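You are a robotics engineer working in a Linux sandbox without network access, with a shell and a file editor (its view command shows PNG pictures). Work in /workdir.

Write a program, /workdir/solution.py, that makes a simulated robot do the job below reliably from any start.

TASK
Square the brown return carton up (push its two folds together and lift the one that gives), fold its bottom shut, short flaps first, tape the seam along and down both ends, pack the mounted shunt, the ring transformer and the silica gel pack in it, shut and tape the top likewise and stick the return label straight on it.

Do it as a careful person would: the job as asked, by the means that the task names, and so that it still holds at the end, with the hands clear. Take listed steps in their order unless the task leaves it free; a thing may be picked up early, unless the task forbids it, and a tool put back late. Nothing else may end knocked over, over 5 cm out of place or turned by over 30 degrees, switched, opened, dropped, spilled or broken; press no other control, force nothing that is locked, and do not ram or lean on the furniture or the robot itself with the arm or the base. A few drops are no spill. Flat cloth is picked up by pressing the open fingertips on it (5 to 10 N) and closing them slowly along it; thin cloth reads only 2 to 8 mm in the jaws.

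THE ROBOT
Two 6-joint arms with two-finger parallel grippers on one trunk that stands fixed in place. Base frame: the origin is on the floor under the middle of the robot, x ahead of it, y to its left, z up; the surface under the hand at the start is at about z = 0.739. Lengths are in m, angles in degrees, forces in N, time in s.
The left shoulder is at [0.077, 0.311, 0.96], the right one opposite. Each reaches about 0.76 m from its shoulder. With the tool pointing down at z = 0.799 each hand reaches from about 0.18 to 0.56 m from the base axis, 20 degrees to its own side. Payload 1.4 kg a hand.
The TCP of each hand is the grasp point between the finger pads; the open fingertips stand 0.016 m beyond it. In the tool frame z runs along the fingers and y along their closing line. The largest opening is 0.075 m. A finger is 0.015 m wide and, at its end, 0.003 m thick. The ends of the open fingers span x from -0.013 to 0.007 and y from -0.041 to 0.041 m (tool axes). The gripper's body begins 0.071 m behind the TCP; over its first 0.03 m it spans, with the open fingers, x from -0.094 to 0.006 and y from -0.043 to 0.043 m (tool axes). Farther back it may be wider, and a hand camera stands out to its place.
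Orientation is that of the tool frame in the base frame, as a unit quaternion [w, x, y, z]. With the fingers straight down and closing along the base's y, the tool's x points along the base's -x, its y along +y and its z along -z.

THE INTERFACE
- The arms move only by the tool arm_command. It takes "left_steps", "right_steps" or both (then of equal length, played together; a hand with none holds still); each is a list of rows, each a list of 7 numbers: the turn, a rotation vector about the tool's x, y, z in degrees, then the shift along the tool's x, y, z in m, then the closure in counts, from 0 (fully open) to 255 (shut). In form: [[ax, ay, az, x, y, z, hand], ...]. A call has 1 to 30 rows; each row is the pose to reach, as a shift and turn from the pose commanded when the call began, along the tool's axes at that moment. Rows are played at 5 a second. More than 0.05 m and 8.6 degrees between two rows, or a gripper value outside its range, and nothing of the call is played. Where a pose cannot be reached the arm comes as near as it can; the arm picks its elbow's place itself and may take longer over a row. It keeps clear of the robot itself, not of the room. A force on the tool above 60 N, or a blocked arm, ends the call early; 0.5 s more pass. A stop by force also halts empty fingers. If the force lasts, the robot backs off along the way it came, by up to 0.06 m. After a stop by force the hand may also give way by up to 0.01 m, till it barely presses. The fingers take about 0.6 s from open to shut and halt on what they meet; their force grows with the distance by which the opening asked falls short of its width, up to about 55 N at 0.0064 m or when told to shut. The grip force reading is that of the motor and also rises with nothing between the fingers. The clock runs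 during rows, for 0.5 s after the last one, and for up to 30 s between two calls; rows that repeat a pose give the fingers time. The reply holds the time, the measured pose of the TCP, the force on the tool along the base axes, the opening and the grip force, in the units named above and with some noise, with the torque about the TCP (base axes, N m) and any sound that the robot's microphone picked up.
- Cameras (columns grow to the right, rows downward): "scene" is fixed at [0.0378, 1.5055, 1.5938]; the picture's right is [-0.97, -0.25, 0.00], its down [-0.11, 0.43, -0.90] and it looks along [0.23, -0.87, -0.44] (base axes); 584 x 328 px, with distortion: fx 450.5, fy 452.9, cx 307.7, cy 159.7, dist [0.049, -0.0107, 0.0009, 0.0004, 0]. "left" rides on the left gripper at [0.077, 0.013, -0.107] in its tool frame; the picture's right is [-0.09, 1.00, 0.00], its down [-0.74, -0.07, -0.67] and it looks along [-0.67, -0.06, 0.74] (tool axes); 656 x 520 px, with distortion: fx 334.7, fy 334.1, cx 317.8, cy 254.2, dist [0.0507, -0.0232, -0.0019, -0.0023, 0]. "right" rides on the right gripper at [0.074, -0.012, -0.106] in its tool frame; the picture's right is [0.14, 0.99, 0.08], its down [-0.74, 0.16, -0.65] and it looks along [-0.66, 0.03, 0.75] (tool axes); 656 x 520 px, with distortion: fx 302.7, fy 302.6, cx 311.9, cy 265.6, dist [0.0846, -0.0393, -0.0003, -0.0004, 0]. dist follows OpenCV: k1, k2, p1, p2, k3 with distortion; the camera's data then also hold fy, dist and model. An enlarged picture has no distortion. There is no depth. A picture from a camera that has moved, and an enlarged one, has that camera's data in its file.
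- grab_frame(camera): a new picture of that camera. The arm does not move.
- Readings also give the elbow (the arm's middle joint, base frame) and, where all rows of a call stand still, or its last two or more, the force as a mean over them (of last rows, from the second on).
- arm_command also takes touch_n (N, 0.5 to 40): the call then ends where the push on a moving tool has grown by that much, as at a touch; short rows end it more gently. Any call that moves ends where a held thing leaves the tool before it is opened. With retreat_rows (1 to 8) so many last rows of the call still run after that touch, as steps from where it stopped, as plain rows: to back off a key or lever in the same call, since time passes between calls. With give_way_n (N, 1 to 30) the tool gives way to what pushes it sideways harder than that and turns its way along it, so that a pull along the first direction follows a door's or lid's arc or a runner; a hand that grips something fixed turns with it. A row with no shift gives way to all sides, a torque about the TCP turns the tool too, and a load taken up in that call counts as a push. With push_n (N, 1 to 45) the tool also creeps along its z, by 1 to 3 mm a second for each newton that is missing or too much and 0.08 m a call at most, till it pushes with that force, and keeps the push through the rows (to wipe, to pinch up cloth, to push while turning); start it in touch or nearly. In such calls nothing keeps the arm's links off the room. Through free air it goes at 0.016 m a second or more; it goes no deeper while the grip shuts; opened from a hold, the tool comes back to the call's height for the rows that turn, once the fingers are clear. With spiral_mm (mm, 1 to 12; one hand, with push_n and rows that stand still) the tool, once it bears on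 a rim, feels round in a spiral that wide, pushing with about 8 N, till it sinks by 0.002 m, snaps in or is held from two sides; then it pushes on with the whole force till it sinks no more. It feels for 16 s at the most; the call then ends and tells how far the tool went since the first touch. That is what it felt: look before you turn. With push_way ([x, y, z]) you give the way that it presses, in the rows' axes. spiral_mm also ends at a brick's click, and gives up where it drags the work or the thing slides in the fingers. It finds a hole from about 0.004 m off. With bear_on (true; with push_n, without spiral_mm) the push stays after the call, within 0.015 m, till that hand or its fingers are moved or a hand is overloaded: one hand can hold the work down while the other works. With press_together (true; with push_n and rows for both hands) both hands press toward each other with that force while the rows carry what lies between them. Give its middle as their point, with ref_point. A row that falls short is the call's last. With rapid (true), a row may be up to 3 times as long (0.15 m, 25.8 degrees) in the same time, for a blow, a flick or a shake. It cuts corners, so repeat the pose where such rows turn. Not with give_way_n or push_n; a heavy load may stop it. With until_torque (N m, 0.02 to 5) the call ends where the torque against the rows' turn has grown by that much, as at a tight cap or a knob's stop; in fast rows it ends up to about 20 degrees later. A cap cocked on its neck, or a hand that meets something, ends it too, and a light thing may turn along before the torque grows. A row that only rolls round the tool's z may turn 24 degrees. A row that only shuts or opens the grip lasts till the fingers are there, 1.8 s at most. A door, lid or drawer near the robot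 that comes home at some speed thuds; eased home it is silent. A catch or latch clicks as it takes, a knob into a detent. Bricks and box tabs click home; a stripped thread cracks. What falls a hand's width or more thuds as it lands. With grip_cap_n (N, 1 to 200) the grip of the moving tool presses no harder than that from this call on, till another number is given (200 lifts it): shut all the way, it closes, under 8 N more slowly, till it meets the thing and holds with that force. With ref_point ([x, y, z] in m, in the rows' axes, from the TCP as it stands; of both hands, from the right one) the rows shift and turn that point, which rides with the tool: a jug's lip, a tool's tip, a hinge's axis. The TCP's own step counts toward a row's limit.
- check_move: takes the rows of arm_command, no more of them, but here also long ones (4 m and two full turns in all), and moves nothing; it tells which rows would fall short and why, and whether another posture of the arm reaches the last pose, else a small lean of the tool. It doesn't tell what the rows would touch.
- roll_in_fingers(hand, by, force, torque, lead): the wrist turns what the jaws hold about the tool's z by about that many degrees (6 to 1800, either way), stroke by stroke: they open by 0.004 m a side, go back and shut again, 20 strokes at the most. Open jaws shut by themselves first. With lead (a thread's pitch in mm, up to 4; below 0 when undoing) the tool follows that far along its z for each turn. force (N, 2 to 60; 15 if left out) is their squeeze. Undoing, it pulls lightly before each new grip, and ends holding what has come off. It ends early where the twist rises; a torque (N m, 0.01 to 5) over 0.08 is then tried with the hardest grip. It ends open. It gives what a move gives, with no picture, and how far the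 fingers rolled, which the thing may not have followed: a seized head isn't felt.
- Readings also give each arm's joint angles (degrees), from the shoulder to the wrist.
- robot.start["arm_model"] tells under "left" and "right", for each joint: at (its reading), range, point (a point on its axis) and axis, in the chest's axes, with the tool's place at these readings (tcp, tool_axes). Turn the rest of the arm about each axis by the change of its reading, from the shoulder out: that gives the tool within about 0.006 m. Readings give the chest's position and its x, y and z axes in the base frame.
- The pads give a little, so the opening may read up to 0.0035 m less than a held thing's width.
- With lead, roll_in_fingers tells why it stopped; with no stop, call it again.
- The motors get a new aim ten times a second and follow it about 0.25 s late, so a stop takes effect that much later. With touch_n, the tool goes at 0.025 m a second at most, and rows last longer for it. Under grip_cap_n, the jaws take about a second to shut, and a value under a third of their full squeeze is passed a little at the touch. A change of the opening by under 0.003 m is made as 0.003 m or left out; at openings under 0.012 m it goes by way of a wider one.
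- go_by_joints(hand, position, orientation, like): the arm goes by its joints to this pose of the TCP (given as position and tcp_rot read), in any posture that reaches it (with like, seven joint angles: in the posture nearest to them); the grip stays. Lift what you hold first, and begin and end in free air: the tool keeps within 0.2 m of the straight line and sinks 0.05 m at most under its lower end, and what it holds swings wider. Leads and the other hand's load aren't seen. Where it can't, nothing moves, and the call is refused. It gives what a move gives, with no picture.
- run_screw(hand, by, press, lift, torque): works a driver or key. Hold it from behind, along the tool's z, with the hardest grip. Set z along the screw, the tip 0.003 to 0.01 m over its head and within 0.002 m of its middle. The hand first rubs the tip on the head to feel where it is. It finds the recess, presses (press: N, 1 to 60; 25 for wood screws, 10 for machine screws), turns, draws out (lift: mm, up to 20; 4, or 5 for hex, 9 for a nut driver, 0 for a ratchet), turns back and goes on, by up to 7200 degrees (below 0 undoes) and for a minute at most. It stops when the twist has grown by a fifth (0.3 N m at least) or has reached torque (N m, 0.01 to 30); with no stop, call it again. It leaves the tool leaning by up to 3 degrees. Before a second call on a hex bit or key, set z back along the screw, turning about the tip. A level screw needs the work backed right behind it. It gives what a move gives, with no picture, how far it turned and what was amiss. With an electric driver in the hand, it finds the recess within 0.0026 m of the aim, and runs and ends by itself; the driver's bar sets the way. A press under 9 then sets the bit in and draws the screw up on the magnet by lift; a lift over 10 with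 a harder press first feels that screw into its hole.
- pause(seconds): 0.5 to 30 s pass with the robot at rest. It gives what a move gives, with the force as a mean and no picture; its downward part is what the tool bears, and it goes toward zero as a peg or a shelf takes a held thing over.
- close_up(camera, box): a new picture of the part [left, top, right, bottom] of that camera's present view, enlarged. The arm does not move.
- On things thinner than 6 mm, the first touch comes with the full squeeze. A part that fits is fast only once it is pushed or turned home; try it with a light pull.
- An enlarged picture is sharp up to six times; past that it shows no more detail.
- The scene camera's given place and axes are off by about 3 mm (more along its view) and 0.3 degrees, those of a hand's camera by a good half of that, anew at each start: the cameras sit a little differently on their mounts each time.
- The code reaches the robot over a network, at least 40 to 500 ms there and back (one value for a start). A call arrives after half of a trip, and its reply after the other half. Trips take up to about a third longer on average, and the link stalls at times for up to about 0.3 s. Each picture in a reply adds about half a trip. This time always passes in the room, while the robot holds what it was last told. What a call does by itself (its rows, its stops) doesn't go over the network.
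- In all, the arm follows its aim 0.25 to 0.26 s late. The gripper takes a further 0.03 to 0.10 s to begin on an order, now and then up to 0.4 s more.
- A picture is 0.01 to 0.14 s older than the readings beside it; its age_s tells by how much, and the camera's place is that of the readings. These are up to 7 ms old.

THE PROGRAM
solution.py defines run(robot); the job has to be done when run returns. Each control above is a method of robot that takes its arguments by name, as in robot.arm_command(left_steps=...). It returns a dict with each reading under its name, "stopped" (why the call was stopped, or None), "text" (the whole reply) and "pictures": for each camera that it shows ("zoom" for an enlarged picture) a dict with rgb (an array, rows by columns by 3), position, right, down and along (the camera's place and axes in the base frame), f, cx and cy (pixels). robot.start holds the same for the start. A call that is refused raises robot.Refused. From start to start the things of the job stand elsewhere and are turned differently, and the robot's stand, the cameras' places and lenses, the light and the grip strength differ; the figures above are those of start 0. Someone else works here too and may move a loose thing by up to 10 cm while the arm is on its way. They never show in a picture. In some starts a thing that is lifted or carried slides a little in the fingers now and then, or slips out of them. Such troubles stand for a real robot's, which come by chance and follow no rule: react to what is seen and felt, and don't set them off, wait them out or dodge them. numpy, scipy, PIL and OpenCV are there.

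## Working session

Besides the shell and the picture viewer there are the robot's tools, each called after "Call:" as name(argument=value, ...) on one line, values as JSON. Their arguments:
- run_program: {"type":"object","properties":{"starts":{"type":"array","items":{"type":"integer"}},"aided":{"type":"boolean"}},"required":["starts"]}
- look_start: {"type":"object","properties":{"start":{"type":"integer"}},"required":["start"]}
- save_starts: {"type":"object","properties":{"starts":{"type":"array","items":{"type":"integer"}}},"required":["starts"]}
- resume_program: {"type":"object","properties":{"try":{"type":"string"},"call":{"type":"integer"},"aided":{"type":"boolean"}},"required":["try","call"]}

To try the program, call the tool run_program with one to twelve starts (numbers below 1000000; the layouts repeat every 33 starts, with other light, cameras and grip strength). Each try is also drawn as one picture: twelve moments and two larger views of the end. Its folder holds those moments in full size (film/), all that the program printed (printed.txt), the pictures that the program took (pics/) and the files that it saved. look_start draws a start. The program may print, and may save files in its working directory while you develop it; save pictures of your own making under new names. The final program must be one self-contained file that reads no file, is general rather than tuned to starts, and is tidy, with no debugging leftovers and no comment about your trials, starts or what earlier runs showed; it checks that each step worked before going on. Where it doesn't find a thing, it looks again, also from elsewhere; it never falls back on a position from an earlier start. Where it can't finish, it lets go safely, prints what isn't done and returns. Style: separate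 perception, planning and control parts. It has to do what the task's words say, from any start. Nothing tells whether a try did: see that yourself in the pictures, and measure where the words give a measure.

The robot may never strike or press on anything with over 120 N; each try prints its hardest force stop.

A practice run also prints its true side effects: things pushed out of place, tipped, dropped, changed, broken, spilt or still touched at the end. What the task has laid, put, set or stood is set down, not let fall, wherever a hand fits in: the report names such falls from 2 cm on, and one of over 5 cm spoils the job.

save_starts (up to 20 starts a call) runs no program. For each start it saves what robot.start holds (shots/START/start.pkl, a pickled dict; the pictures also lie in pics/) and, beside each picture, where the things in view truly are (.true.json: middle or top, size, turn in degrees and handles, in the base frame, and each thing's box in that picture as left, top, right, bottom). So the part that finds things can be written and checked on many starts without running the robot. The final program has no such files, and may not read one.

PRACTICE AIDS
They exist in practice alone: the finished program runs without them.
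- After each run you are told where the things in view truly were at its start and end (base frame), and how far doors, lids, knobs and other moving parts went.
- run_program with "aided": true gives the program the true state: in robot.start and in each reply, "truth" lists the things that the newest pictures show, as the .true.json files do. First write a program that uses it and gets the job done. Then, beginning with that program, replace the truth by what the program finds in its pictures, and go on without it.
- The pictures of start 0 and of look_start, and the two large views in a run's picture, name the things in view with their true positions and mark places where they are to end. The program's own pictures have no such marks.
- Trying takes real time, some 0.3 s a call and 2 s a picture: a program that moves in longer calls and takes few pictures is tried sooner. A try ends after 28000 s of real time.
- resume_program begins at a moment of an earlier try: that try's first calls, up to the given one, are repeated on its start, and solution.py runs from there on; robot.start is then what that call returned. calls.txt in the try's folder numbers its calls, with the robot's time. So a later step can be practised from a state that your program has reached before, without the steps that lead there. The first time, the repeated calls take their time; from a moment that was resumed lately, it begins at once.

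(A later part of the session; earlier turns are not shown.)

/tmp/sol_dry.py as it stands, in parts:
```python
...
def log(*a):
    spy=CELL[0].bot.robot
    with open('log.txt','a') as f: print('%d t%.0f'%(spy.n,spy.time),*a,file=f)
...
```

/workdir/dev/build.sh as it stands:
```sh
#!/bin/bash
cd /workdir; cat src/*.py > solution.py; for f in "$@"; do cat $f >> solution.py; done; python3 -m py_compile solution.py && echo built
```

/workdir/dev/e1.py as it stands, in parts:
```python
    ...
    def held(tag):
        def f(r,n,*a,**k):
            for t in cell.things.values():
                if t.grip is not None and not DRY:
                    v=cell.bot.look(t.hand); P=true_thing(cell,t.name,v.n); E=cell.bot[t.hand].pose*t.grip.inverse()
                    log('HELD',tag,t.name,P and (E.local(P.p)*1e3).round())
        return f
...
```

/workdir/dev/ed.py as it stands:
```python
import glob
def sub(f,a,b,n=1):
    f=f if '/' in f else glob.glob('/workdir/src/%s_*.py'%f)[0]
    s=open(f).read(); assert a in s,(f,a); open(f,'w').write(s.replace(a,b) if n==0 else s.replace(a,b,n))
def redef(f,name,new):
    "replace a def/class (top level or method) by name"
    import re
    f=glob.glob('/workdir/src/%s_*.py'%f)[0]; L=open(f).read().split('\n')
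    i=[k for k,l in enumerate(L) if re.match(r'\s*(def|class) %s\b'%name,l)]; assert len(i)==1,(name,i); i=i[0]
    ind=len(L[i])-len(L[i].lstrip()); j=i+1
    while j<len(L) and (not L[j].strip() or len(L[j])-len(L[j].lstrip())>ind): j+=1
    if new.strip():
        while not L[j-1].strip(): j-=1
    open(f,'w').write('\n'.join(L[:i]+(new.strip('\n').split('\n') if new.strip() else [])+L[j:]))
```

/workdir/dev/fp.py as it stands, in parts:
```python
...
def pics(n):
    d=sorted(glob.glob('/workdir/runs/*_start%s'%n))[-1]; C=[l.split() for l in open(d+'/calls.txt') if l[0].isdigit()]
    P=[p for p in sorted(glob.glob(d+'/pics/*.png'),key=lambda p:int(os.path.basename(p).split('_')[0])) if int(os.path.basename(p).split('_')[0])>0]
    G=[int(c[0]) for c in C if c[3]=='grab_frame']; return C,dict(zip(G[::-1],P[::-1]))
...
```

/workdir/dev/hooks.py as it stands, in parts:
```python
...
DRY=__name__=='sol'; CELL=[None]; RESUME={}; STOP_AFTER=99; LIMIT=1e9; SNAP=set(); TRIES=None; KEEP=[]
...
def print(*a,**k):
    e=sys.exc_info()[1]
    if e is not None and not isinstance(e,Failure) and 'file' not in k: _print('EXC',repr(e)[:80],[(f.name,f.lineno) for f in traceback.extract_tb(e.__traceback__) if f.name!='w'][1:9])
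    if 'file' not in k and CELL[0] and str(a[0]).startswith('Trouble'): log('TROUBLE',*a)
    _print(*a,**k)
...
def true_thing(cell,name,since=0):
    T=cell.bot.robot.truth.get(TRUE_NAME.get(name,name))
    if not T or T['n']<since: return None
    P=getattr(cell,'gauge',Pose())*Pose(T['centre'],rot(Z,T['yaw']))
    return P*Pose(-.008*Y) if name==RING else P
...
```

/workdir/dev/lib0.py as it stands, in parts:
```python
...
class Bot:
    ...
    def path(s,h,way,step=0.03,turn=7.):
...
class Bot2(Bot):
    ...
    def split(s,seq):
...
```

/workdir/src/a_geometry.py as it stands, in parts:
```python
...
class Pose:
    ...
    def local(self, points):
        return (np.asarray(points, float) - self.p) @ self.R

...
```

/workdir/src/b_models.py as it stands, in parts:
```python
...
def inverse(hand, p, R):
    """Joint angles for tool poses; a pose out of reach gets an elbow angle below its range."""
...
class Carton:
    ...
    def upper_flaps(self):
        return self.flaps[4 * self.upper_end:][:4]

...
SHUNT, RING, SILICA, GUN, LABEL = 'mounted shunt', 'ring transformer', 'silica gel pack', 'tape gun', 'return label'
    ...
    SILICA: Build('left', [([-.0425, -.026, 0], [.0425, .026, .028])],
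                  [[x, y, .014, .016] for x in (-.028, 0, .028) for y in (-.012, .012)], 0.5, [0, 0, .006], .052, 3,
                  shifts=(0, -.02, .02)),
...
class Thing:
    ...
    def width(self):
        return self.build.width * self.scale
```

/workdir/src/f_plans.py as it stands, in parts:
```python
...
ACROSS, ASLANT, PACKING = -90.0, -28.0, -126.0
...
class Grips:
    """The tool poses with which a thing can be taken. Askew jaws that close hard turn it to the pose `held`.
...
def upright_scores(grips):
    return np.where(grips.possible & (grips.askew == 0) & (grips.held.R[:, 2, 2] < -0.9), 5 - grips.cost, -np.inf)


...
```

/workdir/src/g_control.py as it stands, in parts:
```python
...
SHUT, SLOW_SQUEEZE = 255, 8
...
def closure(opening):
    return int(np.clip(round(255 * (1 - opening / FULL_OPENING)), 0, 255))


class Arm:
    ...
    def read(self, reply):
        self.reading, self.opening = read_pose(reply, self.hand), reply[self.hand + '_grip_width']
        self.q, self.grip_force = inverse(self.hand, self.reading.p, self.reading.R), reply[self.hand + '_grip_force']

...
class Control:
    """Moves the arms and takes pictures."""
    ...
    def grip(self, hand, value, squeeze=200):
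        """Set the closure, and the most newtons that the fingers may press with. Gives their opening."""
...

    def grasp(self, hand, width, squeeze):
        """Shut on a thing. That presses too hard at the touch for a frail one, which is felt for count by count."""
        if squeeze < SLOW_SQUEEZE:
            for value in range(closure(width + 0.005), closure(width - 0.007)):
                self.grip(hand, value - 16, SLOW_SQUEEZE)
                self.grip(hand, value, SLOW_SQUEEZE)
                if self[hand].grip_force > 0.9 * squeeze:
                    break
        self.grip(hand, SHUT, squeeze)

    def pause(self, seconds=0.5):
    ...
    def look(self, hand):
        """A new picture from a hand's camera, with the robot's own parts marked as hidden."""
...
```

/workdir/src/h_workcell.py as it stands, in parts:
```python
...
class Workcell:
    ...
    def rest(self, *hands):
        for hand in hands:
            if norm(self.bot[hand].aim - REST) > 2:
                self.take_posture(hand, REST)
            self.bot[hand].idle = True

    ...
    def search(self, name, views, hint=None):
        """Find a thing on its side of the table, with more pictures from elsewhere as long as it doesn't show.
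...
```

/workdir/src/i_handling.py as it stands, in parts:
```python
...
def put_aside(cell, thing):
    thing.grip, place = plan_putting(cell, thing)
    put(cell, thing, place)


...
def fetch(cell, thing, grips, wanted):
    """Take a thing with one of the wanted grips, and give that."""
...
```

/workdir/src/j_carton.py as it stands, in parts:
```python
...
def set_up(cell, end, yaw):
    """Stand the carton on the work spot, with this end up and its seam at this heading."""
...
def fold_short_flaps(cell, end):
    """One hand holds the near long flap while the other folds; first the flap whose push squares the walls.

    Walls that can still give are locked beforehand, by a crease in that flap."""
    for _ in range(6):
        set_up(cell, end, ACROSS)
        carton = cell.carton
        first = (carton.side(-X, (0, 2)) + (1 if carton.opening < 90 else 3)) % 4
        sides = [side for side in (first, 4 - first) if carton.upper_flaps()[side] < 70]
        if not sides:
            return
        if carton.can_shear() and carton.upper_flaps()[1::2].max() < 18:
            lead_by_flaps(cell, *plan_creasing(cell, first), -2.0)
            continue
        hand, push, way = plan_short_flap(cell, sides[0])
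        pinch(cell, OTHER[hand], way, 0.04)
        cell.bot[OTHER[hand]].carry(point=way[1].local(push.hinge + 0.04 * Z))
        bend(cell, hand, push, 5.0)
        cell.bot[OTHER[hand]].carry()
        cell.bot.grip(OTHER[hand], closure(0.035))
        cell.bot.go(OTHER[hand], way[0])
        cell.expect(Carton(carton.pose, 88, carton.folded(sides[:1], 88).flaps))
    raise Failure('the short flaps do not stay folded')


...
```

View /workdir/dev/m.png

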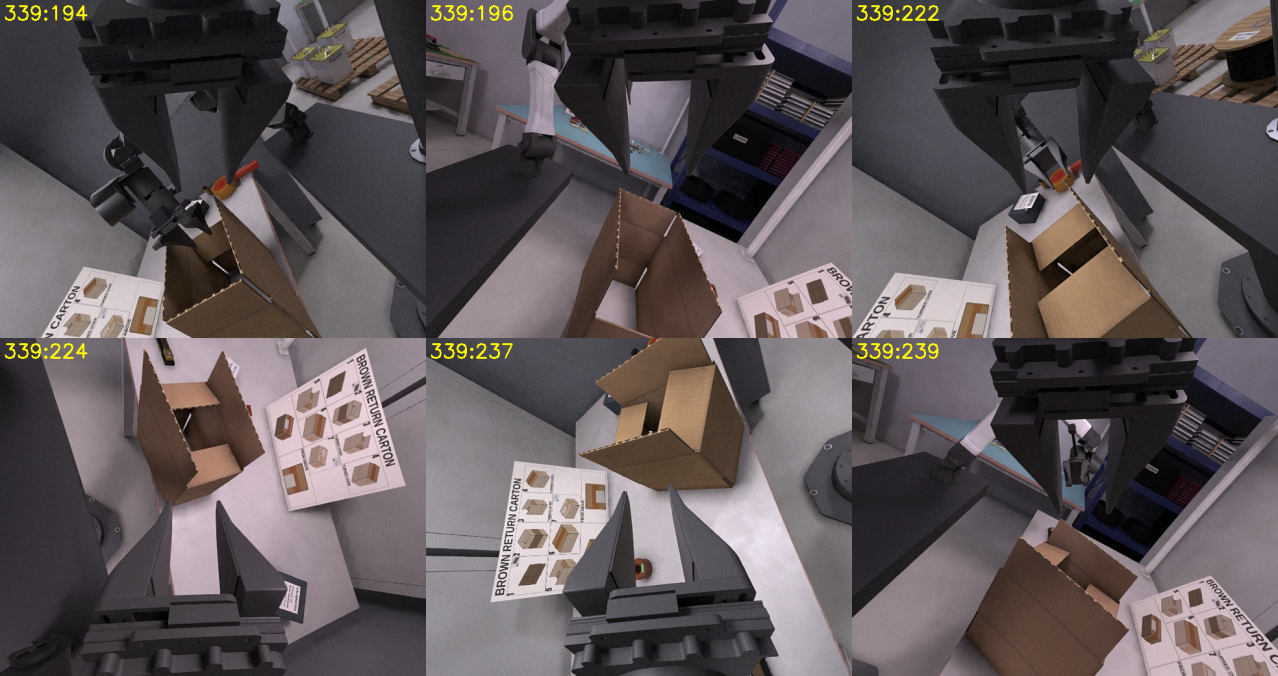

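```bash
cd /workdir && python3 - <<'EOF'
import glob,re
for key,sl in (('fold the long bottom',slice(0,4)),('fold the long top',slice(4,8))):
    out=[]
    for f in sorted(glob.glob('runs/0[789]*_start*/log.txt')):
        if int(f[5:8])<76: continue
        L=open(f).read().splitlines(); last=None
        for i,l in enumerate(L):
            if ' CARTON ' in l and 'fl [' in l: last=l
            if '=====' in l and key in l and last:
                fl=[int(float(x)) for x in re.search(r'fl \[(.*?)\]',last).group(1).split()][sl]
                j=next((j for j in range(i+1,len(L)) if '=====' in L[j] and key not in L[j]),len(L))
                n=sum('PLAN crease' in x for x in L[i:j]); b=sum('>bend' in x for x in L[i:j])
                out.append((min(fl[1],fl[3]),max(fl[1],fl[3]),f[5:8]+'_'+f.split('start')[1].split('/')[0],n,b)); break
    out.sort(); print(key,len(out),out[:16]); print([o[0] for o in out]); print('many',[o for o in out if o[3]>2 or o[4]>2])
EOF
```

```text
fold the long bottom 90 [(73, 93, '087_294', 5, 3), (88, 89, '091_310', 2, 2), (88, 91, '082_256', 2, 2), (88, 94, '076_161', 2, 2), (88, 94, '084_266', 2, 2), (88, 95, '078_170', 2, 2), (88, 96, '084_270', 2, 2), (89, 89, '082_261', 2, 2), (89, 90, '088_305', 2, 2), (89, 91, '078_167', 2, 2), (89, 91, '088_311', 2, 2), (89, 92, '076_164', 2, 2), (89, 92, '078_136', 2, 2), (89, 92, '082_255', 2, 2), (89, 92, '086_290', 2, 2), (89, 93, '082_254', 2, 2)]
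[73, 88, 88, 88, 88, 88, 88, 89, 89, 89, 89, 89, 89, 89, 89, 89, 89, 89, 89, 89, 90, 90, 90, 90, 90, 90, 90, 90, 90, 90, 90, 90, 90, 90, 90, 90, 90, 90, 90, 91, 91, 91, 91, 91, 91, 91, 91, 91, 91, 91, 91, 91, 91, 91, 91, 91, 92, 92, 92, 92, 92, 92, 92, 92, 92, 92, 92, 92, 92, 92, 92, 92, 92, 92, 92, 92, 93, 93, 93, 93, 93, 94, 94, 94, 94, 94, 95, 96, 98, 99]
many [(73, 93, '087_294', 5, 3)]
fold the long top 89 [(74, 95, '078_173', 0, 6), (79, 88, '076_154', 0, 2), (80, 94, '088_303', 0, 2), (82, 94, '087_300', 0, 2), (82, 94, '091_314', 0, 2), (84, 95, '086_284', 0, 2), (86, 92, '078_165', 0, 2), (86, 95, '082_246', 0, 2), (86, 97, '082_256', 0, 2), (87, 90, '078_186', 0, 2), (87, 91, '087_292', 0, 2), (87, 95, '076_138', 0, 2), (87, 95, '084_270', 0, 2), (87, 95, '087_295', 0, 2), (87, 96, '082_237', 0, 2), (87, 97, '087_302', 0, 2)]
[74, 79, 80, 82, 82, 84, 86, 86, 86, 87, 87, 87, 87, 87, 87, 87, 88, 88, 89, 89, 89, 89, 89, 89, 90, 90, 90, 90, 90, 90, 90, 90, 90, 90, 90, 90, 90, 91, 91, 91, 91, 91, 91, 91, 91, 91, 91, 91, 91, 91, 91, 91, 91, 92, 92, 92, 92, 92, 92, 92, 92, 92, 92, 92, 92, 92, 93, 93, 93, 93, 93, 93, 94, 94, 94, 94, 94, 94, 94, 94, 94, 95, 95, 95, 95, 95, 95, 96, 97]
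many [(74, 95, '078_173', 0, 6), (91, 93, '078_193', 0, 3)]
```

```bash
cd /workdir && python3 - <<'EOF'
import sys; sys.path.insert(0,'dev')
from fp import *
for n in range(330,342):
    C,P=pics(str(n))
    # long runs of arm_command
    run=0;best=[]
    for i,c in enumerate(C):
        if c[3]=='grab_frame': 
            if run>40: best.append((i-run+1,i,C[i-run][1],c[1]))
            run=0
        else: run+=1
    print(n,best)
C,P=pics('340')
print([(k,C[k-1][1]) for k in sorted(P) if 430<k<720])
EOF
cat dev/x.py
```

```text
330 [(535, 581, '1380.9', '1461.2')]
331 [(487, 531, '1174.0', '1238.8')]
332 [(487, 527, '1317.7', '1386.4'), (529, 573, '1389.5', '1466.2')]
333 [(489, 542, '1233.9', '1318.9')]
334 []
335 [(618, 660, '1372.1', '1430.2')]
336 [(546, 638, '1220.4', '1343.4')]
337 [(466, 508, '1191.5', '1263.5')]
338 []
339 []
340 [(496, 541, '1145.2', '1213.0'), (543, 612, '1215.6', '1322.4')]
341 [(631, 681, '1631.4', '1716.0')]
[(437, '1013.2'), (439, '1016.9'), (442, '1025.3'), (445, '1036.8'), (459, '1063.7'), (468, '1079.2'), (475, '1096.8'), (477, '1102.1'), (479, '1107.4'), (481, '1112.7'), (492, '1135.3'), (495, '1142.6'), (542, '1213.0'), (613, '1322.4'), (620, '1338.6'), (622, '1342.2'), (624, '1347.6'), (627, '1353.5'), (632, '1363.9'), (643, '1383.8'), (645, '1387.1'), (648, '1394.0'), (653, '1402.1'), (669, '1433.8'), (671, '1436.7'), (674, '1443.8'), (679, '1451.7'), (700, '1489.0'), (702, '1492.1'), (705, '1499.5'), (710, '1507.5')]
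def silica_trial(cell):
    t=cell.things[SILICA]
    for k in range(4):
        g=Grips(t); w=upright_scores(g)+50*np.abs(g.held.p[:,0])
        fetch(cell,t,g,w); a=cell.bot['left']; f=a.grip_force
        cell.rest('left'); v=cell.bot.look('left')
        if not DRY:
            P=true_thing(cell,SILICA,v.n); E=a.pose*t.grip.inverse()
            L=[o for n,fn,st,kw,o in cell.bot.robot.log if 'grasp' in st and n>KEEP[-1]]; KEEP.append(cell.bot.robot.n)
            print('w %.1f'%(t.width()*1e3),'n',len(L),' '.join('%.1f/%.1f'%(o['left_grip_width']*1e3,o['left_grip_force']) for o in L if o['left_grip_force']>.8),'| at rest %.1f/%.1f'%(a.opening*1e3,a.grip_force),'x %.0f'%(t.grip.p[0]*1e3),P and (E.local(P.p)*1e3).round())
        put_aside(cell,t)
KEEP.append(0)
STEPS=STEPS[:1]+(('try the pack',silica_trial),)
```

```bash
cd /workdir && python3 dev/fp.py 340 3 0.65 495 542 613 622 624 627 && sed -n 495,620p runs/101_start340/calls.txt | awk '{printf "%s:%.1f%s ", $1,$2-p,($4=="arm_command"?"":substr($4,1,1)); p=$2}'; cat runs/098_start218/printed.txt | cut -c1-400; cat runs/099_*/printed.txt | cut -c1-300 | head -14; for s in 283 327 218 266; do echo $s; cut -c1-300 runs/100_start$s/printed.txt; done
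```

```text
495:1142.6g 496:2.6 497:1.0 498:1.8 499:1.3 500:1.7 501:1.4 502:1.8 503:1.5 504:1.2 505:1.4 506:1.3 507:1.2 508:1.5 509:1.2 510:1.2 511:1.3 512:1.2 513:1.4 514:1.2 515:1.5 516:1.2 517:1.5 518:1.2 519:1.9 520:1.5 521:1.4 522:1.4 523:1.4 524:1.3 525:1.2 526:1.2 527:1.5 528:1.4 529:1.4 530:1.2 531:1.5 532:1.2 533:1.1p 534:2.2 535:1.1 536:3.9 537:3.4 538:1.1 539:1.4 540:1.8 541:2.2 542:0.1g 543:2.6 544:1.0 545:1.1 546:1.0 547:1.8 548:1.5 549:1.9 550:1.4 551:1.2 552:1.5 553:1.2 554:1.5 555:1.2 556:1.4 557:1.2 558:1.5 559:1.2 560:1.9 561:1.5 562:1.4 563:1.2 564:1.4 565:1.3 566:1.4 567:1.2 568:1.5 569:1.2 570:1.4 571:1.2 572:1.5 573:1.2 574:2.0 575:1.4 576:1.2 577:1.2 578:1.5 579:1.2 580:1.4 581:1.3 582:1.7 583:1.4 584:1.5 585:1.2 586:1.7 587:1.4 588:1.5 589:1.4 590:1.4 591:1.3 592:1.2 593:1.2 594:1.4 595:1.5 596:1.2 597:1.4 598:1.4 599:1.3 600:1.4 601:1.2 602:1.3 603:1.4 604:1.4 605:1.3 606:1.2 607:1.2 608:1.1p 609:2.3 610:5.2 611:6.9 612:3.4 613:0.3g 614:5.1 615:1.4 616:1.1 617:1.4 618:4.0 619:3.1 620:0.1g w 54.0 n 28 55.4/1.5 55.0/2.8 55.0/2.7 55.0/3.0 | at rest 55.0/2.4 x 21 [-2.  1. 14.]
Trouble while trying to try the pack: a move was stopped: stopped in row 8 (left hand): the held thing left the tool; the commanded pose is now the measured one.
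w 54.0 n 114 56.1/0.9 55.4/2.0 55.2/3.4 55.2/2.4 55.2/2.7 55.7/0.9 55.2/1.4 48.9/1.0 38.1/4.8 | at rest 38.1/4.8 x 21 [-4.  0. 14.]
w 54.0 n 84 37.9/5.8 37.9/5.8 | at rest 37.9/5.7 x 21 [-2. -0. 14.]
DONE
real 462 cpu 40
air 200 24 0.6 -0.2 0.1 0.4 -0.4 -0.1 0.2 -0.5 -0.2 0.1 0.4 -0.4 -0.1 0.2 -0.4 -0.1 0.2 0.5 -0.2 0.1 0.4 -0.3 0.0 0.3 -0.6 -0.3
air 200 11 -0.5 -0.2 0.1 0.4 -0.4 -0.1 0.2 -0.5 -0.2 0.1 0.4 -0.4 -0.1 0.2 -0.4 -0.1 0.2 0.5 -0.2 0.1 0.4 -0.3 0.0 0.3 -0.6 -0.3
air 200 40 -0.5 -0.2 0.1 0.4 -0.4 -0.1 0.2 -0.5 -0.2 0.1 0.4 -0.4 -0.1 0.2 -0.4 -0.1 0.2 0.5 -0.2 0.1 0.4 -0.3 0.0 0.3 -0.6 -0.3
air 8 11 0.6 0.9 0.1 0.4 0.6 0.9 1.2 1.5 -1.3 -1.0 0.4 -0.4 -0.1 0.2 0.5 -0.1 0.2 0.5 0.8 1.1 0.4 0.6 0.0 0.3 -0.6 -1.2
air 8 21 -0.5 -0.2 0.2 0.5 -0.2 -0.9 0.6 1.8 0.0 -0.6 0.6 0.6 -0.1 -0.7 1.3 0.4 1.9 0.3 -0.4 -0.1 0.2 1.2 0.3 -0.3 0.2 0.7
air 8 31 -0.5 1.7 -1.1 0.9 0.2 1.0 -0.6 -0.3 0.0 0.3 0.1 0.4 0.3 0.6 0.1 -0.5 -0.0 -0.7 0.6 -0.1 -0.7 -0.5 -0.2 0.1 0.9 0.3
24 92:48.1/1.8 93:47.1/8.9
11 90:48.3/0.8 91:48.5/1.2 92:47.1/8.6
24 92:47.1/8.7
11 92:47.1/8.7
24 90:48.3/0.6 91:48.5/0.8 92:47.1/8.8
11 90:48.3/0.7 91:48.5/0.7 92:47.1/8.8
24 90:48.3/0.6 92:47.1/9.7
11 90:48.3/0.8 92:47.1/8.6
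283
Trouble while trying to try the pack: the silica gel pack is not in the hand.
Trouble while trying to try the pack: the silica gel pack is not in the hand.
Trouble while trying to try the pack: the silica gel pack was not found.
Trouble while trying to try the pack: the silica gel pack is not in the hand.
Trouble while trying to try the pack: the silica gel pack was not found.
Trouble while trying to try the pack: the silica gel pack was not found.
Trouble while trying to try the pack: the silica gel pack is not in the hand.
Trouble while trying to try the pack: the silica gel pack was not found.
Trouble while trying to try the pack: the silica gel pack is not in the hand.
Trouble while trying to try the pack: the silica gel pack was not found.
FAILED 1 try the pack
real 917 cpu 173
327
w 49.7 n 51 37.0/40.9 48.1/1.2 48.3/1.2 47.9/3.0 | at rest 47.9/3.2 x 21 [ 1.  4. 16.]
w 49.7 n 84 48.3/1.7 41.4/4.7 41.4/5.2 | at rest 41.4/4.5 x 21 [ 1.  4. 14.]
w 49.7 n 84 41.0/5.9 41.0/5.7 | at rest 41.0/5.3 x 21 [-3.  4. 15.]
w 49.7 n 84 40.7/4.8 40.7/4.9 | at rest 40.7/4.8 x 21 [-4.  5. 17.]
DONE
real 552 cpu 51
218
w 53.6 n 24 56.1/1.0 56.1/0.9 55.7/2.3 54.2/5.4 | at rest 54.2/5.7 x 21 [-4.  0. 15.]
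w 53.6 n 30 55.2/1.3 54.7/2.1 53.3/5.3 | at rest 53.3/5.4 x 21 [-2. -0. 14.]
w 53.6 n 32 54.5/1.9 53.1/5.9 | at rest 53.1/5.7 x 21 [1. 0. 7.]
w 53.6 n 38 53.6/1.8 52.2/6.3 | at rest 52.2/6.6 x 21 [-1. -0.  9.]
DONE
real 306 cpu 35
266
w 53.2 n 28 53.9/11.5 | at rest 53.9/11.1 x -23 [ 3. -2. 14.]
w 53.2 n 28 54.6/3.3 | at rest 54.6/3.3 x -23 [-0. -3. 12.]
w 53.2 n 28 54.6/3.3 | at rest 54.6/2.7 x -23 [-1. -3. 15.]
w 53.2 n 28 54.6/3.0 | at rest 54.6/2.9 x -23 [-1. -2. 15.]
DONE
real 324 cpu 35
```

View /workdir/dev/m.png

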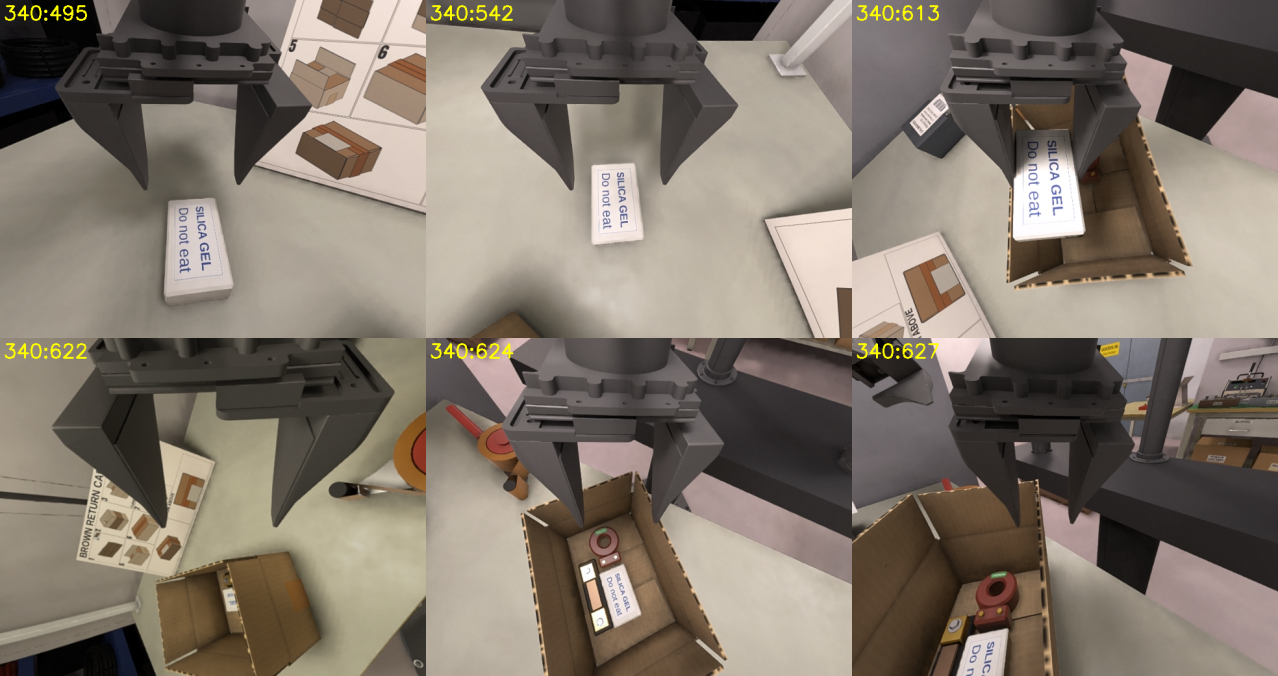

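```bash
cd /workdir && for r in 092 093 094 095 096 097; do echo "== $r"; d=$(ls -d runs/${r}_* | head -1); echo $d; sed -n '/^def silica_trial/,$p' $d/solution.py | cut -c1-220 | head -22; cut -c1-420 $d/printed.txt | head -14; done
```

```text
== 092
runs/092_start327
1 dt 3.7 48.3/1.1 47.9/3.1 45.2/5.2 42.8/3.9!CRACK 43.3/1.7 42.9/3.1 42.9/4.1 43.1/1.8 42.4/4.1 41.8/4.3 41.8/4.4 41.2/4.5 40.9/4.8 40.5/4.8 40.1/5.0 39.7/5.2
2 dt 3.2 39.7/5.2 39.7/5.0 40.3/2.1 39.5/5.3 40.1/2.2 39.7/3.8 39.7/4.2 39.3/5.3 39.7/1.9 39.5/3.5 39.9/1.7 39.1/5.3 39.0/5.6 39.3/1.9 39.1/4.1 39.1/4.6
3 dt 3.2 39.5/1.6 39.3/3.1 39.1/4.3 39.0/5.8 38.8/5.8 39.1/2.0 39.0/3.4 38.6/5.8 39.1/2.0 39.0/3.2 38.8/4.1 38.8/4.7 38.6/6.0 38.4/5.8 39.0/2.2 38.6/4.0
4 dt 3.7 38.4/6.2 38.4/6.2 38.4/6.2 38.4/5.6 38.4/6.3 38.2/6.8 38.2/6.3 38.2/6.5 38.2/6.5 38.2/6.5 38.2/6.1 38.2/5.0 38.2/4.8 38.2/5.9 38.2/6.3 38.2/6.0
5 dt 3.7 38.2/5.7 38.0/6.8 38.0/6.7 38.2/4.8 38.2/5.2 37.8/7.6 37.8/8.8 38.0/6.4 38.0/6.0 38.0/6.2 38.2/5.5 38.2/4.9 38.2/5.1 37.8/7.6 38.0/6.5 37.8/6.5
== 093
runs/093_start327
dt 1.6 84(50.3): 50.2/0.1,0.0 | 85(50.0): 50.2/0.1,0.3 | 86(49.7): 50.2/0.0,0.1 | 87(49.4): 49.0/0.1,0.1 | 88(49.1): 49.0/0.1,0.0 | 89(48.8): 49.0/0.0,0.0 | 90(48.5): 48.3/1.4,0.8 | 91(48.2): 48.5/1.0,0.9 | 92(47.9): 47.1/8.1,8.6 | 93(47.6): 47.9/3.4,3.3 | 94(47.4): 47.7/4.7,4.5 | 95(47.1): 47.7/5.0,5.0 | 96(46.8): 46.7/0.0,0.0!CRACK | 97(46.5): 46.7/0.1,0.0 | 98(46.2): 45.8/0.1,0.0 | 99(45.9): 45.8/0.1,0.1 | 100(45.
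== 094
runs/094_start327
dt 1.1 72(53.8): 53.0,53.0/0.0,0.1 | 73(53.5): 54.9,54.9/0.3,0.1 | 74(53.2): 52.1,52.1/0.1,0.0 | 75(52.9): 54.0,54.0/0.1,0.0 | 76(52.6): 53.0,53.0/0.0,0.0 | 77(52.4): 53.0,53.0/0.0,0.0 | 78(52.1): 53.0,53.0/0.1,0.0 | 79(51.8): 52.1,52.1/0.1,0.0 | 80(51.5): 50.2,50.2/0.1,0.0 | 81(51.2): 52.1,52.1/0.0,0.1 | 82(50.9): 52.1,52.1/0.1,0.1 | 83(50.6): 49.2,49.2/0.1,0.1 | 84(50.3): 51.1,51.1/0.1,0.0 | 85(50.0): 51.1,51.1/0.1
1
left_joint angles: [-2.6, 60.3, 0.0, 65.1, 55.7, 95.7, -94.7]
left_elbow: [0.3091, 0.311, 1.0912]
right_position: [0.341, -0.1675, 1.0878]
right_tcp_rot: [0.2, -0.25, 0.887, 0.332]
right_force: [-3.6, -0.8, -3.0]
right_mean force: [-3.07, -0.84, -2.75]
right_moment: [-0.06, 0.02, 0.0]
right_grip_width: 0.0749
right_grip_force: 0.0
right_joint angles: [6.3, -0.2, 0.0, 87.3, 72.4, 48.3, -17.4]
right_elbow: [0.079, -0.2979, 1.224]
left joints allow a turn about the tool's z of: [20.0, -220.0]
== 095
runs/095_start327
88:48.3/1.3 89:50.2/0.1 90:50.2/0.3 91:47.9/3.2 shut 47.9/3.4 47.9/3.1
88:50.7/0.1 89:50.0/0.1 90:49.0/0.0 91:47.9/3.6 shut 47.9/3.3 47.9/3.6
88:49.0/0.0 89:48.3/1.1 90:50.2/0.1 91:47.9/2.9 shut 47.9/2.9 47.9/2.8
88:50.9/0.1 89:48.3/1.9 90:50.2/0.1 91:48.1/1.5 92:47.9/3.1 shut 47.9/2.8 47.9/3.4
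88:50.7/0.0 89:49.8/0.0 90:49.8/0.1 91:49.8/0.0 92:47.7/4.5 shut 47.7/4.3 47.7/4.8
88:48.6/0.1 89:48.1/1.8 90:48.5/0.9 91:48.1/1.9 92:47.7/3.4 shut 47.7/3.5 47.7/3.6
88:49.8/0.1 89:48.1/1.9 90:50.2/0.0 91:47.9/4.0 shut 47.9/3.5 47.9/3.4
88:50.7/0.1 89:48.3/2.6 shut 46.7/4.8 46.7/4.7
88:49.2/0.1 89:48.5/0.0 90:47.5/0.1 91:49.6/0.1 92:47.7/0.0 93:46.9/2.0 94:47.1/1.3 95:46.9/3.0 shut 46.9/2.3 46.9/2.9
88:48.1/0.1 89:48.1/0.0 90:50.2/0.1 91:47.1/1.2 92:48.3/0.1 93:49.2/0.0 94:46.7/2.9 shut 46.9/3.7 46.9/3.5
88:50.9/0.1 89:48.5/0.0 90:47.5/0.1 91:47.7/0.0 92:47.3/0.4 93:48.5/0.1 94:48.5/0.0 95:48.5/0.0 96:48.5/0.0 97:46.2/8.6 shut 45.2/5.2 45.2/4.0
88:48.3/0.0 89:50.3/0.0 90:50.3/0.1 91:47.3/0.1 92:49.2/0.0 93:47.3/0.0 94:46.4/0.0 95:46.5/0.0 96:46.5/0.1 97:45.8/1.2 98:47.9/0.0 99:46.7/0.1 !CRACK in shut shut 44.1/4.9 44.1/5.5
== 096
runs/096_start327
87:49.0/0.1 88:49.0/0.1 89:49.0/0.3 90:49.0/0.0 91:48.3/1.1 92:48.3/0.9 93:47.9/2.5 94:47.7/4.1 shut 47.7/4.0 47.7/4.3
87:49.8/0.0 88:48.6/0.0 89:48.6/0.1 90:48.6/0.1 91:48.6/0.0 92:48.1/1.9 93:47.1/9.7 shut 46.4/5.2 46.4/4.7
87:49.4/0.1 88:49.4/0.0 89:48.5/0.0 90:48.5/0.1 91:48.5/0.0 92:48.5/0.0 93:47.3/0.1 94:47.3/0.0 95:47.3/0.1 96:46.7/2.6 97:46.0/8.9 shut 45.8/4.1 45.8/4.0
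87:49.8/0.1 88:48.6/0.0 89:48.6/0.1 90:48.6/0.0 91:47.7/0.1 92:47.7/0.1 93:47.7/0.0 94:47.7/0.1 95:46.7/0.0 96:46.7/0.1 97:46.7/0.0 98:46.2/1.8 99:46.4/0.7 100:46.0/3.0 101:45.8/3.8 shut 45.8/4.9 45.8/4.5
87:49.8/0.0 88:48.6/0.0 89:48.6/0.1 90:48.6/0.1 91:48.6/0.1 92:47.7/0.1 93:47.7/0.0 94:47.7/0.1 95:46.7/0.1 96:46.7/0.1 97:46.7/0.0 98:46.2/1.7 99:46.4/1.3 100:46.0/3.4 101:45.8/4.2 shut 45.8/4.8 45.8/4.7
87:49.8/0.0 88:48.6/0.0 89:48.6/0.1 90:48.6/0.0 91:48.6/0.0 92:47.7/0.0 93:47.7/0.1 94:47.7/0.2 95:46.7/0.0 96:46.7/0.0 97:46.7/0.1 98:46.2/1.6 99:46.4/1.1 100:46.0/3.0 101:45.8/4.2 shut 45.8/4.3 45.8/4.4
87:49.8/0.1 88:48.6/0.0 89:48.6/0.0 90:48.6/0.1 91:48.6/0.0 92:47.7/0.0 93:47.7/0.0 94:47.7/0.1 95:46.7/0.0 96:46.7/0.0 97:46.7/0.0 98:46.2/1.8 99:46.4/0.7 100:46.0/3.3 101:45.8/4.4 shut 45.8/4.2 45.8/4.0
87:49.8/0.1 88:48.6/0.1 89:48.6/0.0 90:48.6/0.1 91:48.6/0.0 92:47.7/0.1 93:47.7/0.0 94:47.7/0.0 95:46.7/0.0 96:46.7/0.1 97:46.7/0.0 98:46.2/1.5 !CRACK in close 99:45.8/0.1 100:45.8/0.1 101:44.8/0.1 102:44.8/0.1 103:44.8/0.0 shut 40.3/7.3 40.3/7.4
== 097
runs/097_start327
Traceback (most recent call last):
  File "solution.py", line 12, in run
    print(where())
          ~~~~~^^
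  File "solution.py", line 11, in where
    return [t['centre'] for t in r['truth'] if 'silica' in t['name']], r['left_position'][2], r['left_grip_width'], r['left_grip_force']
                                                                       ~^^^^^^^^^^^^^^^^^
KeyError: 'left_position'
```

```bash
cd /workdir && cat runs/092_start327/solution.py; echo ------; cat runs/099_start327/solution.py; tail -8 runs/099_start327/printed.txt | cut -c1-200; sed -n 28,64p src/f_plans.py; sed -n 540,580p src/f_plans.py; grep -n "SLOTS" -A4 src/f_plans.py | head -12
```

```text
import numpy as np
def run(robot):
    def grip(v, cap, rows=3):
        return robot.arm_command(left_steps=[[0.0] * 6 + [v]] * rows, grip_cap_n=cap)
    for cap in (1, 2, 3, 4, 5):
        out = []
        for k in range(16):
            t = grip(20 + 2 * (k % 8), 200)['time']
            a = grip(255, cap)
            b = robot.pause(seconds=0.5)
            crack = 'crack' in a['text'] + b['text']
            out.append('%.1f/%.1f%s' % (b['left_grip_width'] * 1e3, (a['left_grip_force'] + b['left_grip_force']) / 2, '!CRACK' * crack))
        print(cap, 'dt %.1f' % (a['time'] - t), ' '.join(out))
------
def run(robot):
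    out = []
    def grip(v, n, **k):
        r = robot.arm_command(left_steps=[[0.0] * 6 + [v]] * n, **k)
        if 'crack' in r['text']:
            out.append('!CRACK')
        return r
    for cap, back in ((200, 24), (200, 11), (200, 40), (8, 11), (8, 21), (8, 31)):
        out.clear()
        for v in range(56, 82):
            grip(v - back, 3, grip_cap_n=cap)
            out.append('%.1f' % (grip(v, 3)['left_grip_width'] * 1e3 - 75 + 75 * v / 255))
        print('air', cap, back, ' '.join(out))
    for cycle in range(12):
        out.clear()
        back = (24, 11)[cycle % 2]
        grip(10 + cycle, 3, grip_cap_n=200)
        for v in range(84 + cycle % 3, 104):
            grip(v - back, 3)
            a = grip(v, 3)
            if a['left_grip_force'] > 0.5:
                out.append('%d:%.1f/%.1f' % (v, a['left_grip_width'] * 1e3, a['left_grip_force']))
            if a['left_grip_force'] > 2.7:
                break
        print(back, ' '.join(out))
        if '!CRACK' in out:
            break
24 90:48.3/0.6 91:48.5/0.8 92:47.1/8.8
11 90:48.3/0.7 91:48.5/0.7 92:47.1/8.8
24 90:48.3/0.6 92:47.1/9.7
11 90:48.3/0.8 92:47.1/8.6
24 90:48.3/0.8 92:47.1/9.1
11 90:48.3/0.9 92:47.1/8.5
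24 90:48.3/0.9 92:47.1/8.8
11 90:48.3/0.6 91:48.5/0.8 92:47.1/8.1
class Grips:
    """The tool poses with which a thing can be taken. Askew jaws that close hard turn it to the pose `held`.

    The first `square` grips are not askew; the others repeat these in the same order."""

    def __init__(self, thing):
        build = thing.build
        self.askew, lean, side, turn, shift = grid(
            (0, -15, 15, -30, 30), range(-45, 31, 5), (0, 180), build.turns, build.shifts)
        spot = build.spot * thing.scale + vectors(shift, 0, 0.007 * np.abs(sind(lean)))
        self.held, self.taken = (tips(spot, rot(Z, side + turn + a) @ rot(Y, -lean) @ frame(-Z, x=X), 0)
                                 for a in (0, self.askew))
        self.opening, self.square = min(thing.width() + 0.035, FULL_OPENING), (self.askew == 0).sum()
        self.cost = np.abs(self.askew) / 20 + np.abs(lean) / 100 + np.abs(turn - turn.mean()) / 100 + 10 * np.abs(shift)
        self.possible = thing.width() / cosd(self.askew) + 0.03 * np.abs(sind(self.askew)) < self.opening - 0.008
        self.possible &= (self.askew == 0) | (len(build.turns) == 1 and build.squeeze > 20)
        for poses, opening in ((self.taken, self.opening), (self.held, thing.width())):
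            balls = gripper_balls(opening)
            gaps = build.boxes[1:].distance(poses[:, None](balls[:, :3]) / thing.scale) - balls[:, 3]
            self.possible &= gaps.min(1) > -0.003


def reach_options(cell, thing, poses, opening, cost=0.0):
    """Ways straight down to tool poses at the table."""
    return Options(cell.bot[thing.hand], Pose.row([poses + 0.07 * Z, poses]), cell.room(thing.name, 'table'),
                   cell.table_box(), cost, opening, bare=0.03, keep=60, least=3)


def grip_scores(cell, thing, grips):
    """How good each grip is where the thing lies now."""
    scores = reach_options(cell, thing, thing.pose * grips.taken, grips.opening, grips.cost).scores
    return np.where(grips.possible & (scores + grips.cost > 2), scores, -np.inf)


def upright_scores(grips):
    return np.where(grips.possible & (grips.askew == 0) & (grips.held.R[:, 2, 2] < -0.9), 5 - grips.cost, -np.inf)

def plan_packing(cell, thing, grips):
    """How well each grip can put a thing into the carton, near its slot and beside the others, and the tool's pose.

    Where the wrist would come down on a flap, the thing is let go just above the floor."""
    floor, balls, slot = carton_floor(cell), thing.balls(), SLOTS[thing.name]
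    x, y, hover, lean, roll, yaw = grid(np.linspace(-.025, .025, 11), np.linspace(0, -.024, 7) * np.sign(slot[1]),
                                        (0, .009), range(5, 31, 5), range(0, 25, 6), (0, 180))
    tools = floor * tips(vectors(slot[0] + x, slot[1] + y, thing.build.spot[2] + .006 + hover),
                         rot(X, roll) @ rot(Z, yaw) @ frame(-Z, x=X) @ rot(Y, lean), 0)
    ways = Pose.row([raised(cell, thing.hand, tools, height) for height in (0.21, 0)])
    cost = roll / 36 + 40 * hover + np.abs(y) / (0.008 if thing.name == SHUNT else 0.015)
    options = Options(cell.bot[thing.hand], ways, cell.room('carton', 'table', thing.name),
                      carton_walls(cell), cost, thing.width() + 0.01, keep=len(x) // 15)
    tools = tools[options.index][:, None]
    places = tools * grips.held[:grips.square].inverse()
    corners = places[:, :, None](thing.build.boxes.corners().reshape(-1, 3) * thing.scale)
    rise = floor.p[2] + hover[options.index, None] - corners[..., 2].min(2)
    beside, inside = ((boxes.distance(places[:, :, None](balls[:, :3])) - balls[:, 3]).min(2)
                      for boxes in (cell.contents(), cell.carton.panels[:4]))
    pitch = np.abs(places.R[..., 2] @ floor.R[:, 0])
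    scores = options.score[:, None] + 2 * merit(beside + 0.003, 0.012) + np.minimum(inside, 0) / 0.006
    scores -= 10 * pitch + np.abs(floor.local(places.p)[..., 0] - slot[0]) / 0.018
    scores = np.where((pitch < 0.2) & grips.possible[:grips.square] & (options.margins[:, :1] > 3), scores, -np.inf)
    k = np.arange(len(grips.cost)) % grips.square
    best = scores.argmax(0)[k]
    return scores[best, k], tools[best, 0] + np.outer(rise[best, k], Z)


def plan_descent(cell, hand, pose, opening):
    """A way down into the carton that keeps as far from its walls as can be."""
    balls = np.vstack([gripper_balls(opening), cell.bot[hand].load_balls])
    x, y = grid(*[np.linspace(-.036, .036, 25)] * 2)
    way = [pose]
    for height in (0.02, 0.045, 0.075, 0.11, 0.15, 0.21):
        poses = raised(cell, hand, pose, height) + vectors(x, y, 0)
        q = cell.bot[hand].model.joints(poses)
        centres, radii = arm_balls(cell.bot[hand].model, q, balls)
        gap = np.minimum(((carton_walls(cell) + cell.contents()).distance(centres) - radii).min(1), 0.02)
        way.append(poses[np.argmax(gap + np.minimum(joint_margin(q), 4) - 0.15 * norm((poses.p - way[-1].p)[:, :2]))])
    return way[::-1]

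531:SLOTS = {SHUNT: (-.035, .05), RING: (.07, -.012), SILICA: (-.015, -.02)}
532-
533-
534-def raised(cell, hand, pose, height):
535-    """A tool pose lifted out of the carton. High up it leans away from the arm, which spares the wrist's range."""
--
544:    floor, balls, slot = carton_floor(cell), thing.balls(), SLOTS[thing.name]
545-    x, y, hover, lean, roll, yaw = grid(np.linspace(-.025, .025, 11), np.linspace(0, -.024, 7) * np.sign(slot[1]),
546-                                        (0, .009), range(5, 31, 5), range(0, 25, 6), (0, 180))
547-    tools = floor * tips(vectors(slot[0] + x, slot[1] + y, thing.build.spot[2] + .006 + hover),
548-                         rot(X, roll) @ rot(Z, yaw) @ frame(-Z, x=X) @ rot(Y, lean), 0)
```

```bash
cd /workdir && cat dev/b.sh && cat dev/e1.py | head -40 && python3 - <<'EOF'
import sys; sys.path.insert(0,'dev')
from ed import *
redef('g','grasp','''    def grasp(self, hand, width, squeeze):
        """Shut on a thing. That presses too hard at the touch for a frail one, which is felt for in small bites."""
        if squeeze < SLOW_SQUEEZE:
            for value in np.arange(closure(width + 0.005), closure(width - 0.007)).repeat(3):
                self.grip(hand, value - 16, SLOW_SQUEEZE)
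                self.grip(hand, value, SLOW_SQUEEZE)
                if self[hand].grip_force > squeeze + 1.2:
                    break
        self.grip(hand, SHUT, squeeze)
''')
sub('b','.052, 3,','.052, 1.5,')
sub('j','''    for _ in range(6):
        set_up(cell, end, ACROSS)''','''    for least in (83,) * 5 + (77, 70):
        set_up(cell, end, ACROSS)''')
sub('j','carton.upper_flaps()[side] < 70]','carton.upper_flaps()[side] < least]')
EOF
sed -n 240,260p src/g_control.py; cat > dev/x.py <<'EOF'
def silica_trial(cell):
    t=cell.things[SILICA]; bot=cell.bot; a=bot['left']; orig=Control.grasp
    def cracked(n0): return any('crack' in o.get('text','') for n,fn,st,kw,o in bot.robot.log if n>n0)
    def many(self,hand,width,squeeze):
        out=[]
        for k in range(1 if DRY else 7):
            n0=bot.robot.n
            if k: self.grip(hand,closure(width+0.015))
            orig(self,hand,min(width,KEEP[-1]),squeeze)
            if not k: KEEP.append(a.opening-0.0015)
            if not DRY:
                L=[o for n,fn,st,kw,o in bot.robot.log if n>n0]
                out.append('[%d: '%len(L)+' '.join('%.1f/%.1f'%(o['left_grip_width']*1e3,o['left_grip_force']) for o in L if o['left_grip_force']>2.0)+' CRACK'*cracked(n0)+']')
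        print(' '.join(out))
    def plain(self,hand,width,squeeze):
        out=[]
        for k in range(1 if DRY else 8):
            n0=bot.robot.n
            self.grip(hand,closure(width+0.015)-3*k); self.grip(hand,SHUT,5)
            out.append('%.1f/%.1f'%(a.opening*1e3,a.grip_force)+' CRACK'*(not DRY and cracked(n0)))
        print('plain',' '.join(out))
    for f in (many,plain):
        Control.grasp=lambda s,h,w,q: (f if q<8 else orig)(s,h,w,q)
        try:
            g=Grips(t); fetch(cell,t,g,upright_scores(g)+50*np.abs(g.held.p[:,0]))
        except Failure as e:
            print('fail',e); break
        finally:
            Control.grasp=orig
        cell.rest('left'); v=bot.look('left')
        if not DRY:
            P=true_thing(cell,SILICA,v.n); E=a.pose*t.grip.inverse()
            print('w %.1f'%(t.width()*1e3),'at rest %.1f/%.1f'%(a.opening*1e3,a.grip_force),'x %.0f'%(t.grip.p[0]*1e3),P and (E.local(P.p)*1e3).round())
        put_aside(cell,t)
KEEP.append(1)
STEPS=STEPS[:1]+(('try the pack',silica_trial),)
EOF
grep -n "self.log.append" -B6 -A3 dev/hooks.py | cut -c1-220 | head -30
```

```text
#!/bin/bash
cd /workdir; dev/build.sh dev/hooks.py dev/e1.py >/dev/null && [ -n "$1" ] && OMP_NUM_THREADS=1 OPENBLAS_NUM_THREADS=1 python3 dev/dry.py "$@"; true



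LIMIT=4200; STOP_AFTER=int(os.environ.get('STOP',99))
SNAP={'down_the_wall'}
def extra(cell):
    def held(tag):
        def f(r,n,*a,**k):
            for t in cell.things.values():
                if t.grip is not None and not DRY:
                    v=cell.bot.look(t.hand); P=true_thing(cell,t.name,v.n); E=cell.bot[t.hand].pose*t.grip.inverse()
                    log('HELD',tag,t.name,P and (E.local(P.p)*1e3).round())
        return f
    spy_on(globals(),'hold_shut',lambda *a:cell.bot.look('left')); spy_on(Taping,'cut',held('cut'))
    if not DRY:
        def slid(r,n,v,tool,grip): P=true_thing(cell,GUN,v.n); log('SLIDE',((grip(r.local(HUB))-HUB)*1e3).round(),P and ((tool*grip.inverse()).local(P.p)*1e3).round())
        spy_on(globals(),'gun_grip',slid)
            before = np.inf
            while squeeze < SLOW_SQUEEZE and arm.opening < before - 0.0005:
                before = arm.opening
                self.pause()
        return arm.opening

    def grasp(self, hand, width, squeeze):
        """Shut on a thing. That presses too hard at the touch for a frail one, which is felt for in small bites."""
        if squeeze < SLOW_SQUEEZE:
            for value in np.arange(closure(width + 0.005), closure(width - 0.007)).repeat(3):
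                self.grip(hand, value - 16, SLOW_SQUEEZE)
                self.grip(hand, value, SLOW_SQUEEZE)
                if self[hand].grip_force > squeeze + 1.2:
                    break
        self.grip(hand, SHUT, squeeze)

    def pause(self, seconds=0.5):
        self._take(self.robot.pause(seconds=seconds))

    def look(self, hand):
        """A new picture from a hand's camera, with the robot's own parts marked as hidden."""
```

```bash
cd /workdir && grep -n "log.append\|\.log *+=" dev/hooks.py | cut -c1-420; grep -n "^def closure" -A3 src/*.py; dev/build.sh dev/hooks.py dev/e1.py dev/x.py && OMP_NUM_THREADS=1 timeout 300 python3 dev/dry.py 3 | tail -8
```

```text
34:            s.n+=1; o=s.note(f(**kw)); s.log.append((s.n,k,[x.name for x in traceback.extract_stack() if x.name not in('g','w','run','attempt')][-7:],kw,{a:b for a,b in o.items() if a not in('pictures','truth')})); return o
src/g_control.py:13:def closure(opening):
src/g_control.py-14-    return int(np.clip(round(255 * (1 - opening / FULL_OPENING)), 0, 255))
src/g_control.py-15-
src/g_control.py-16-
built
-- 3 
plain 2.0/5.0
DONE
real 1 cpu 2
robot t 62
```

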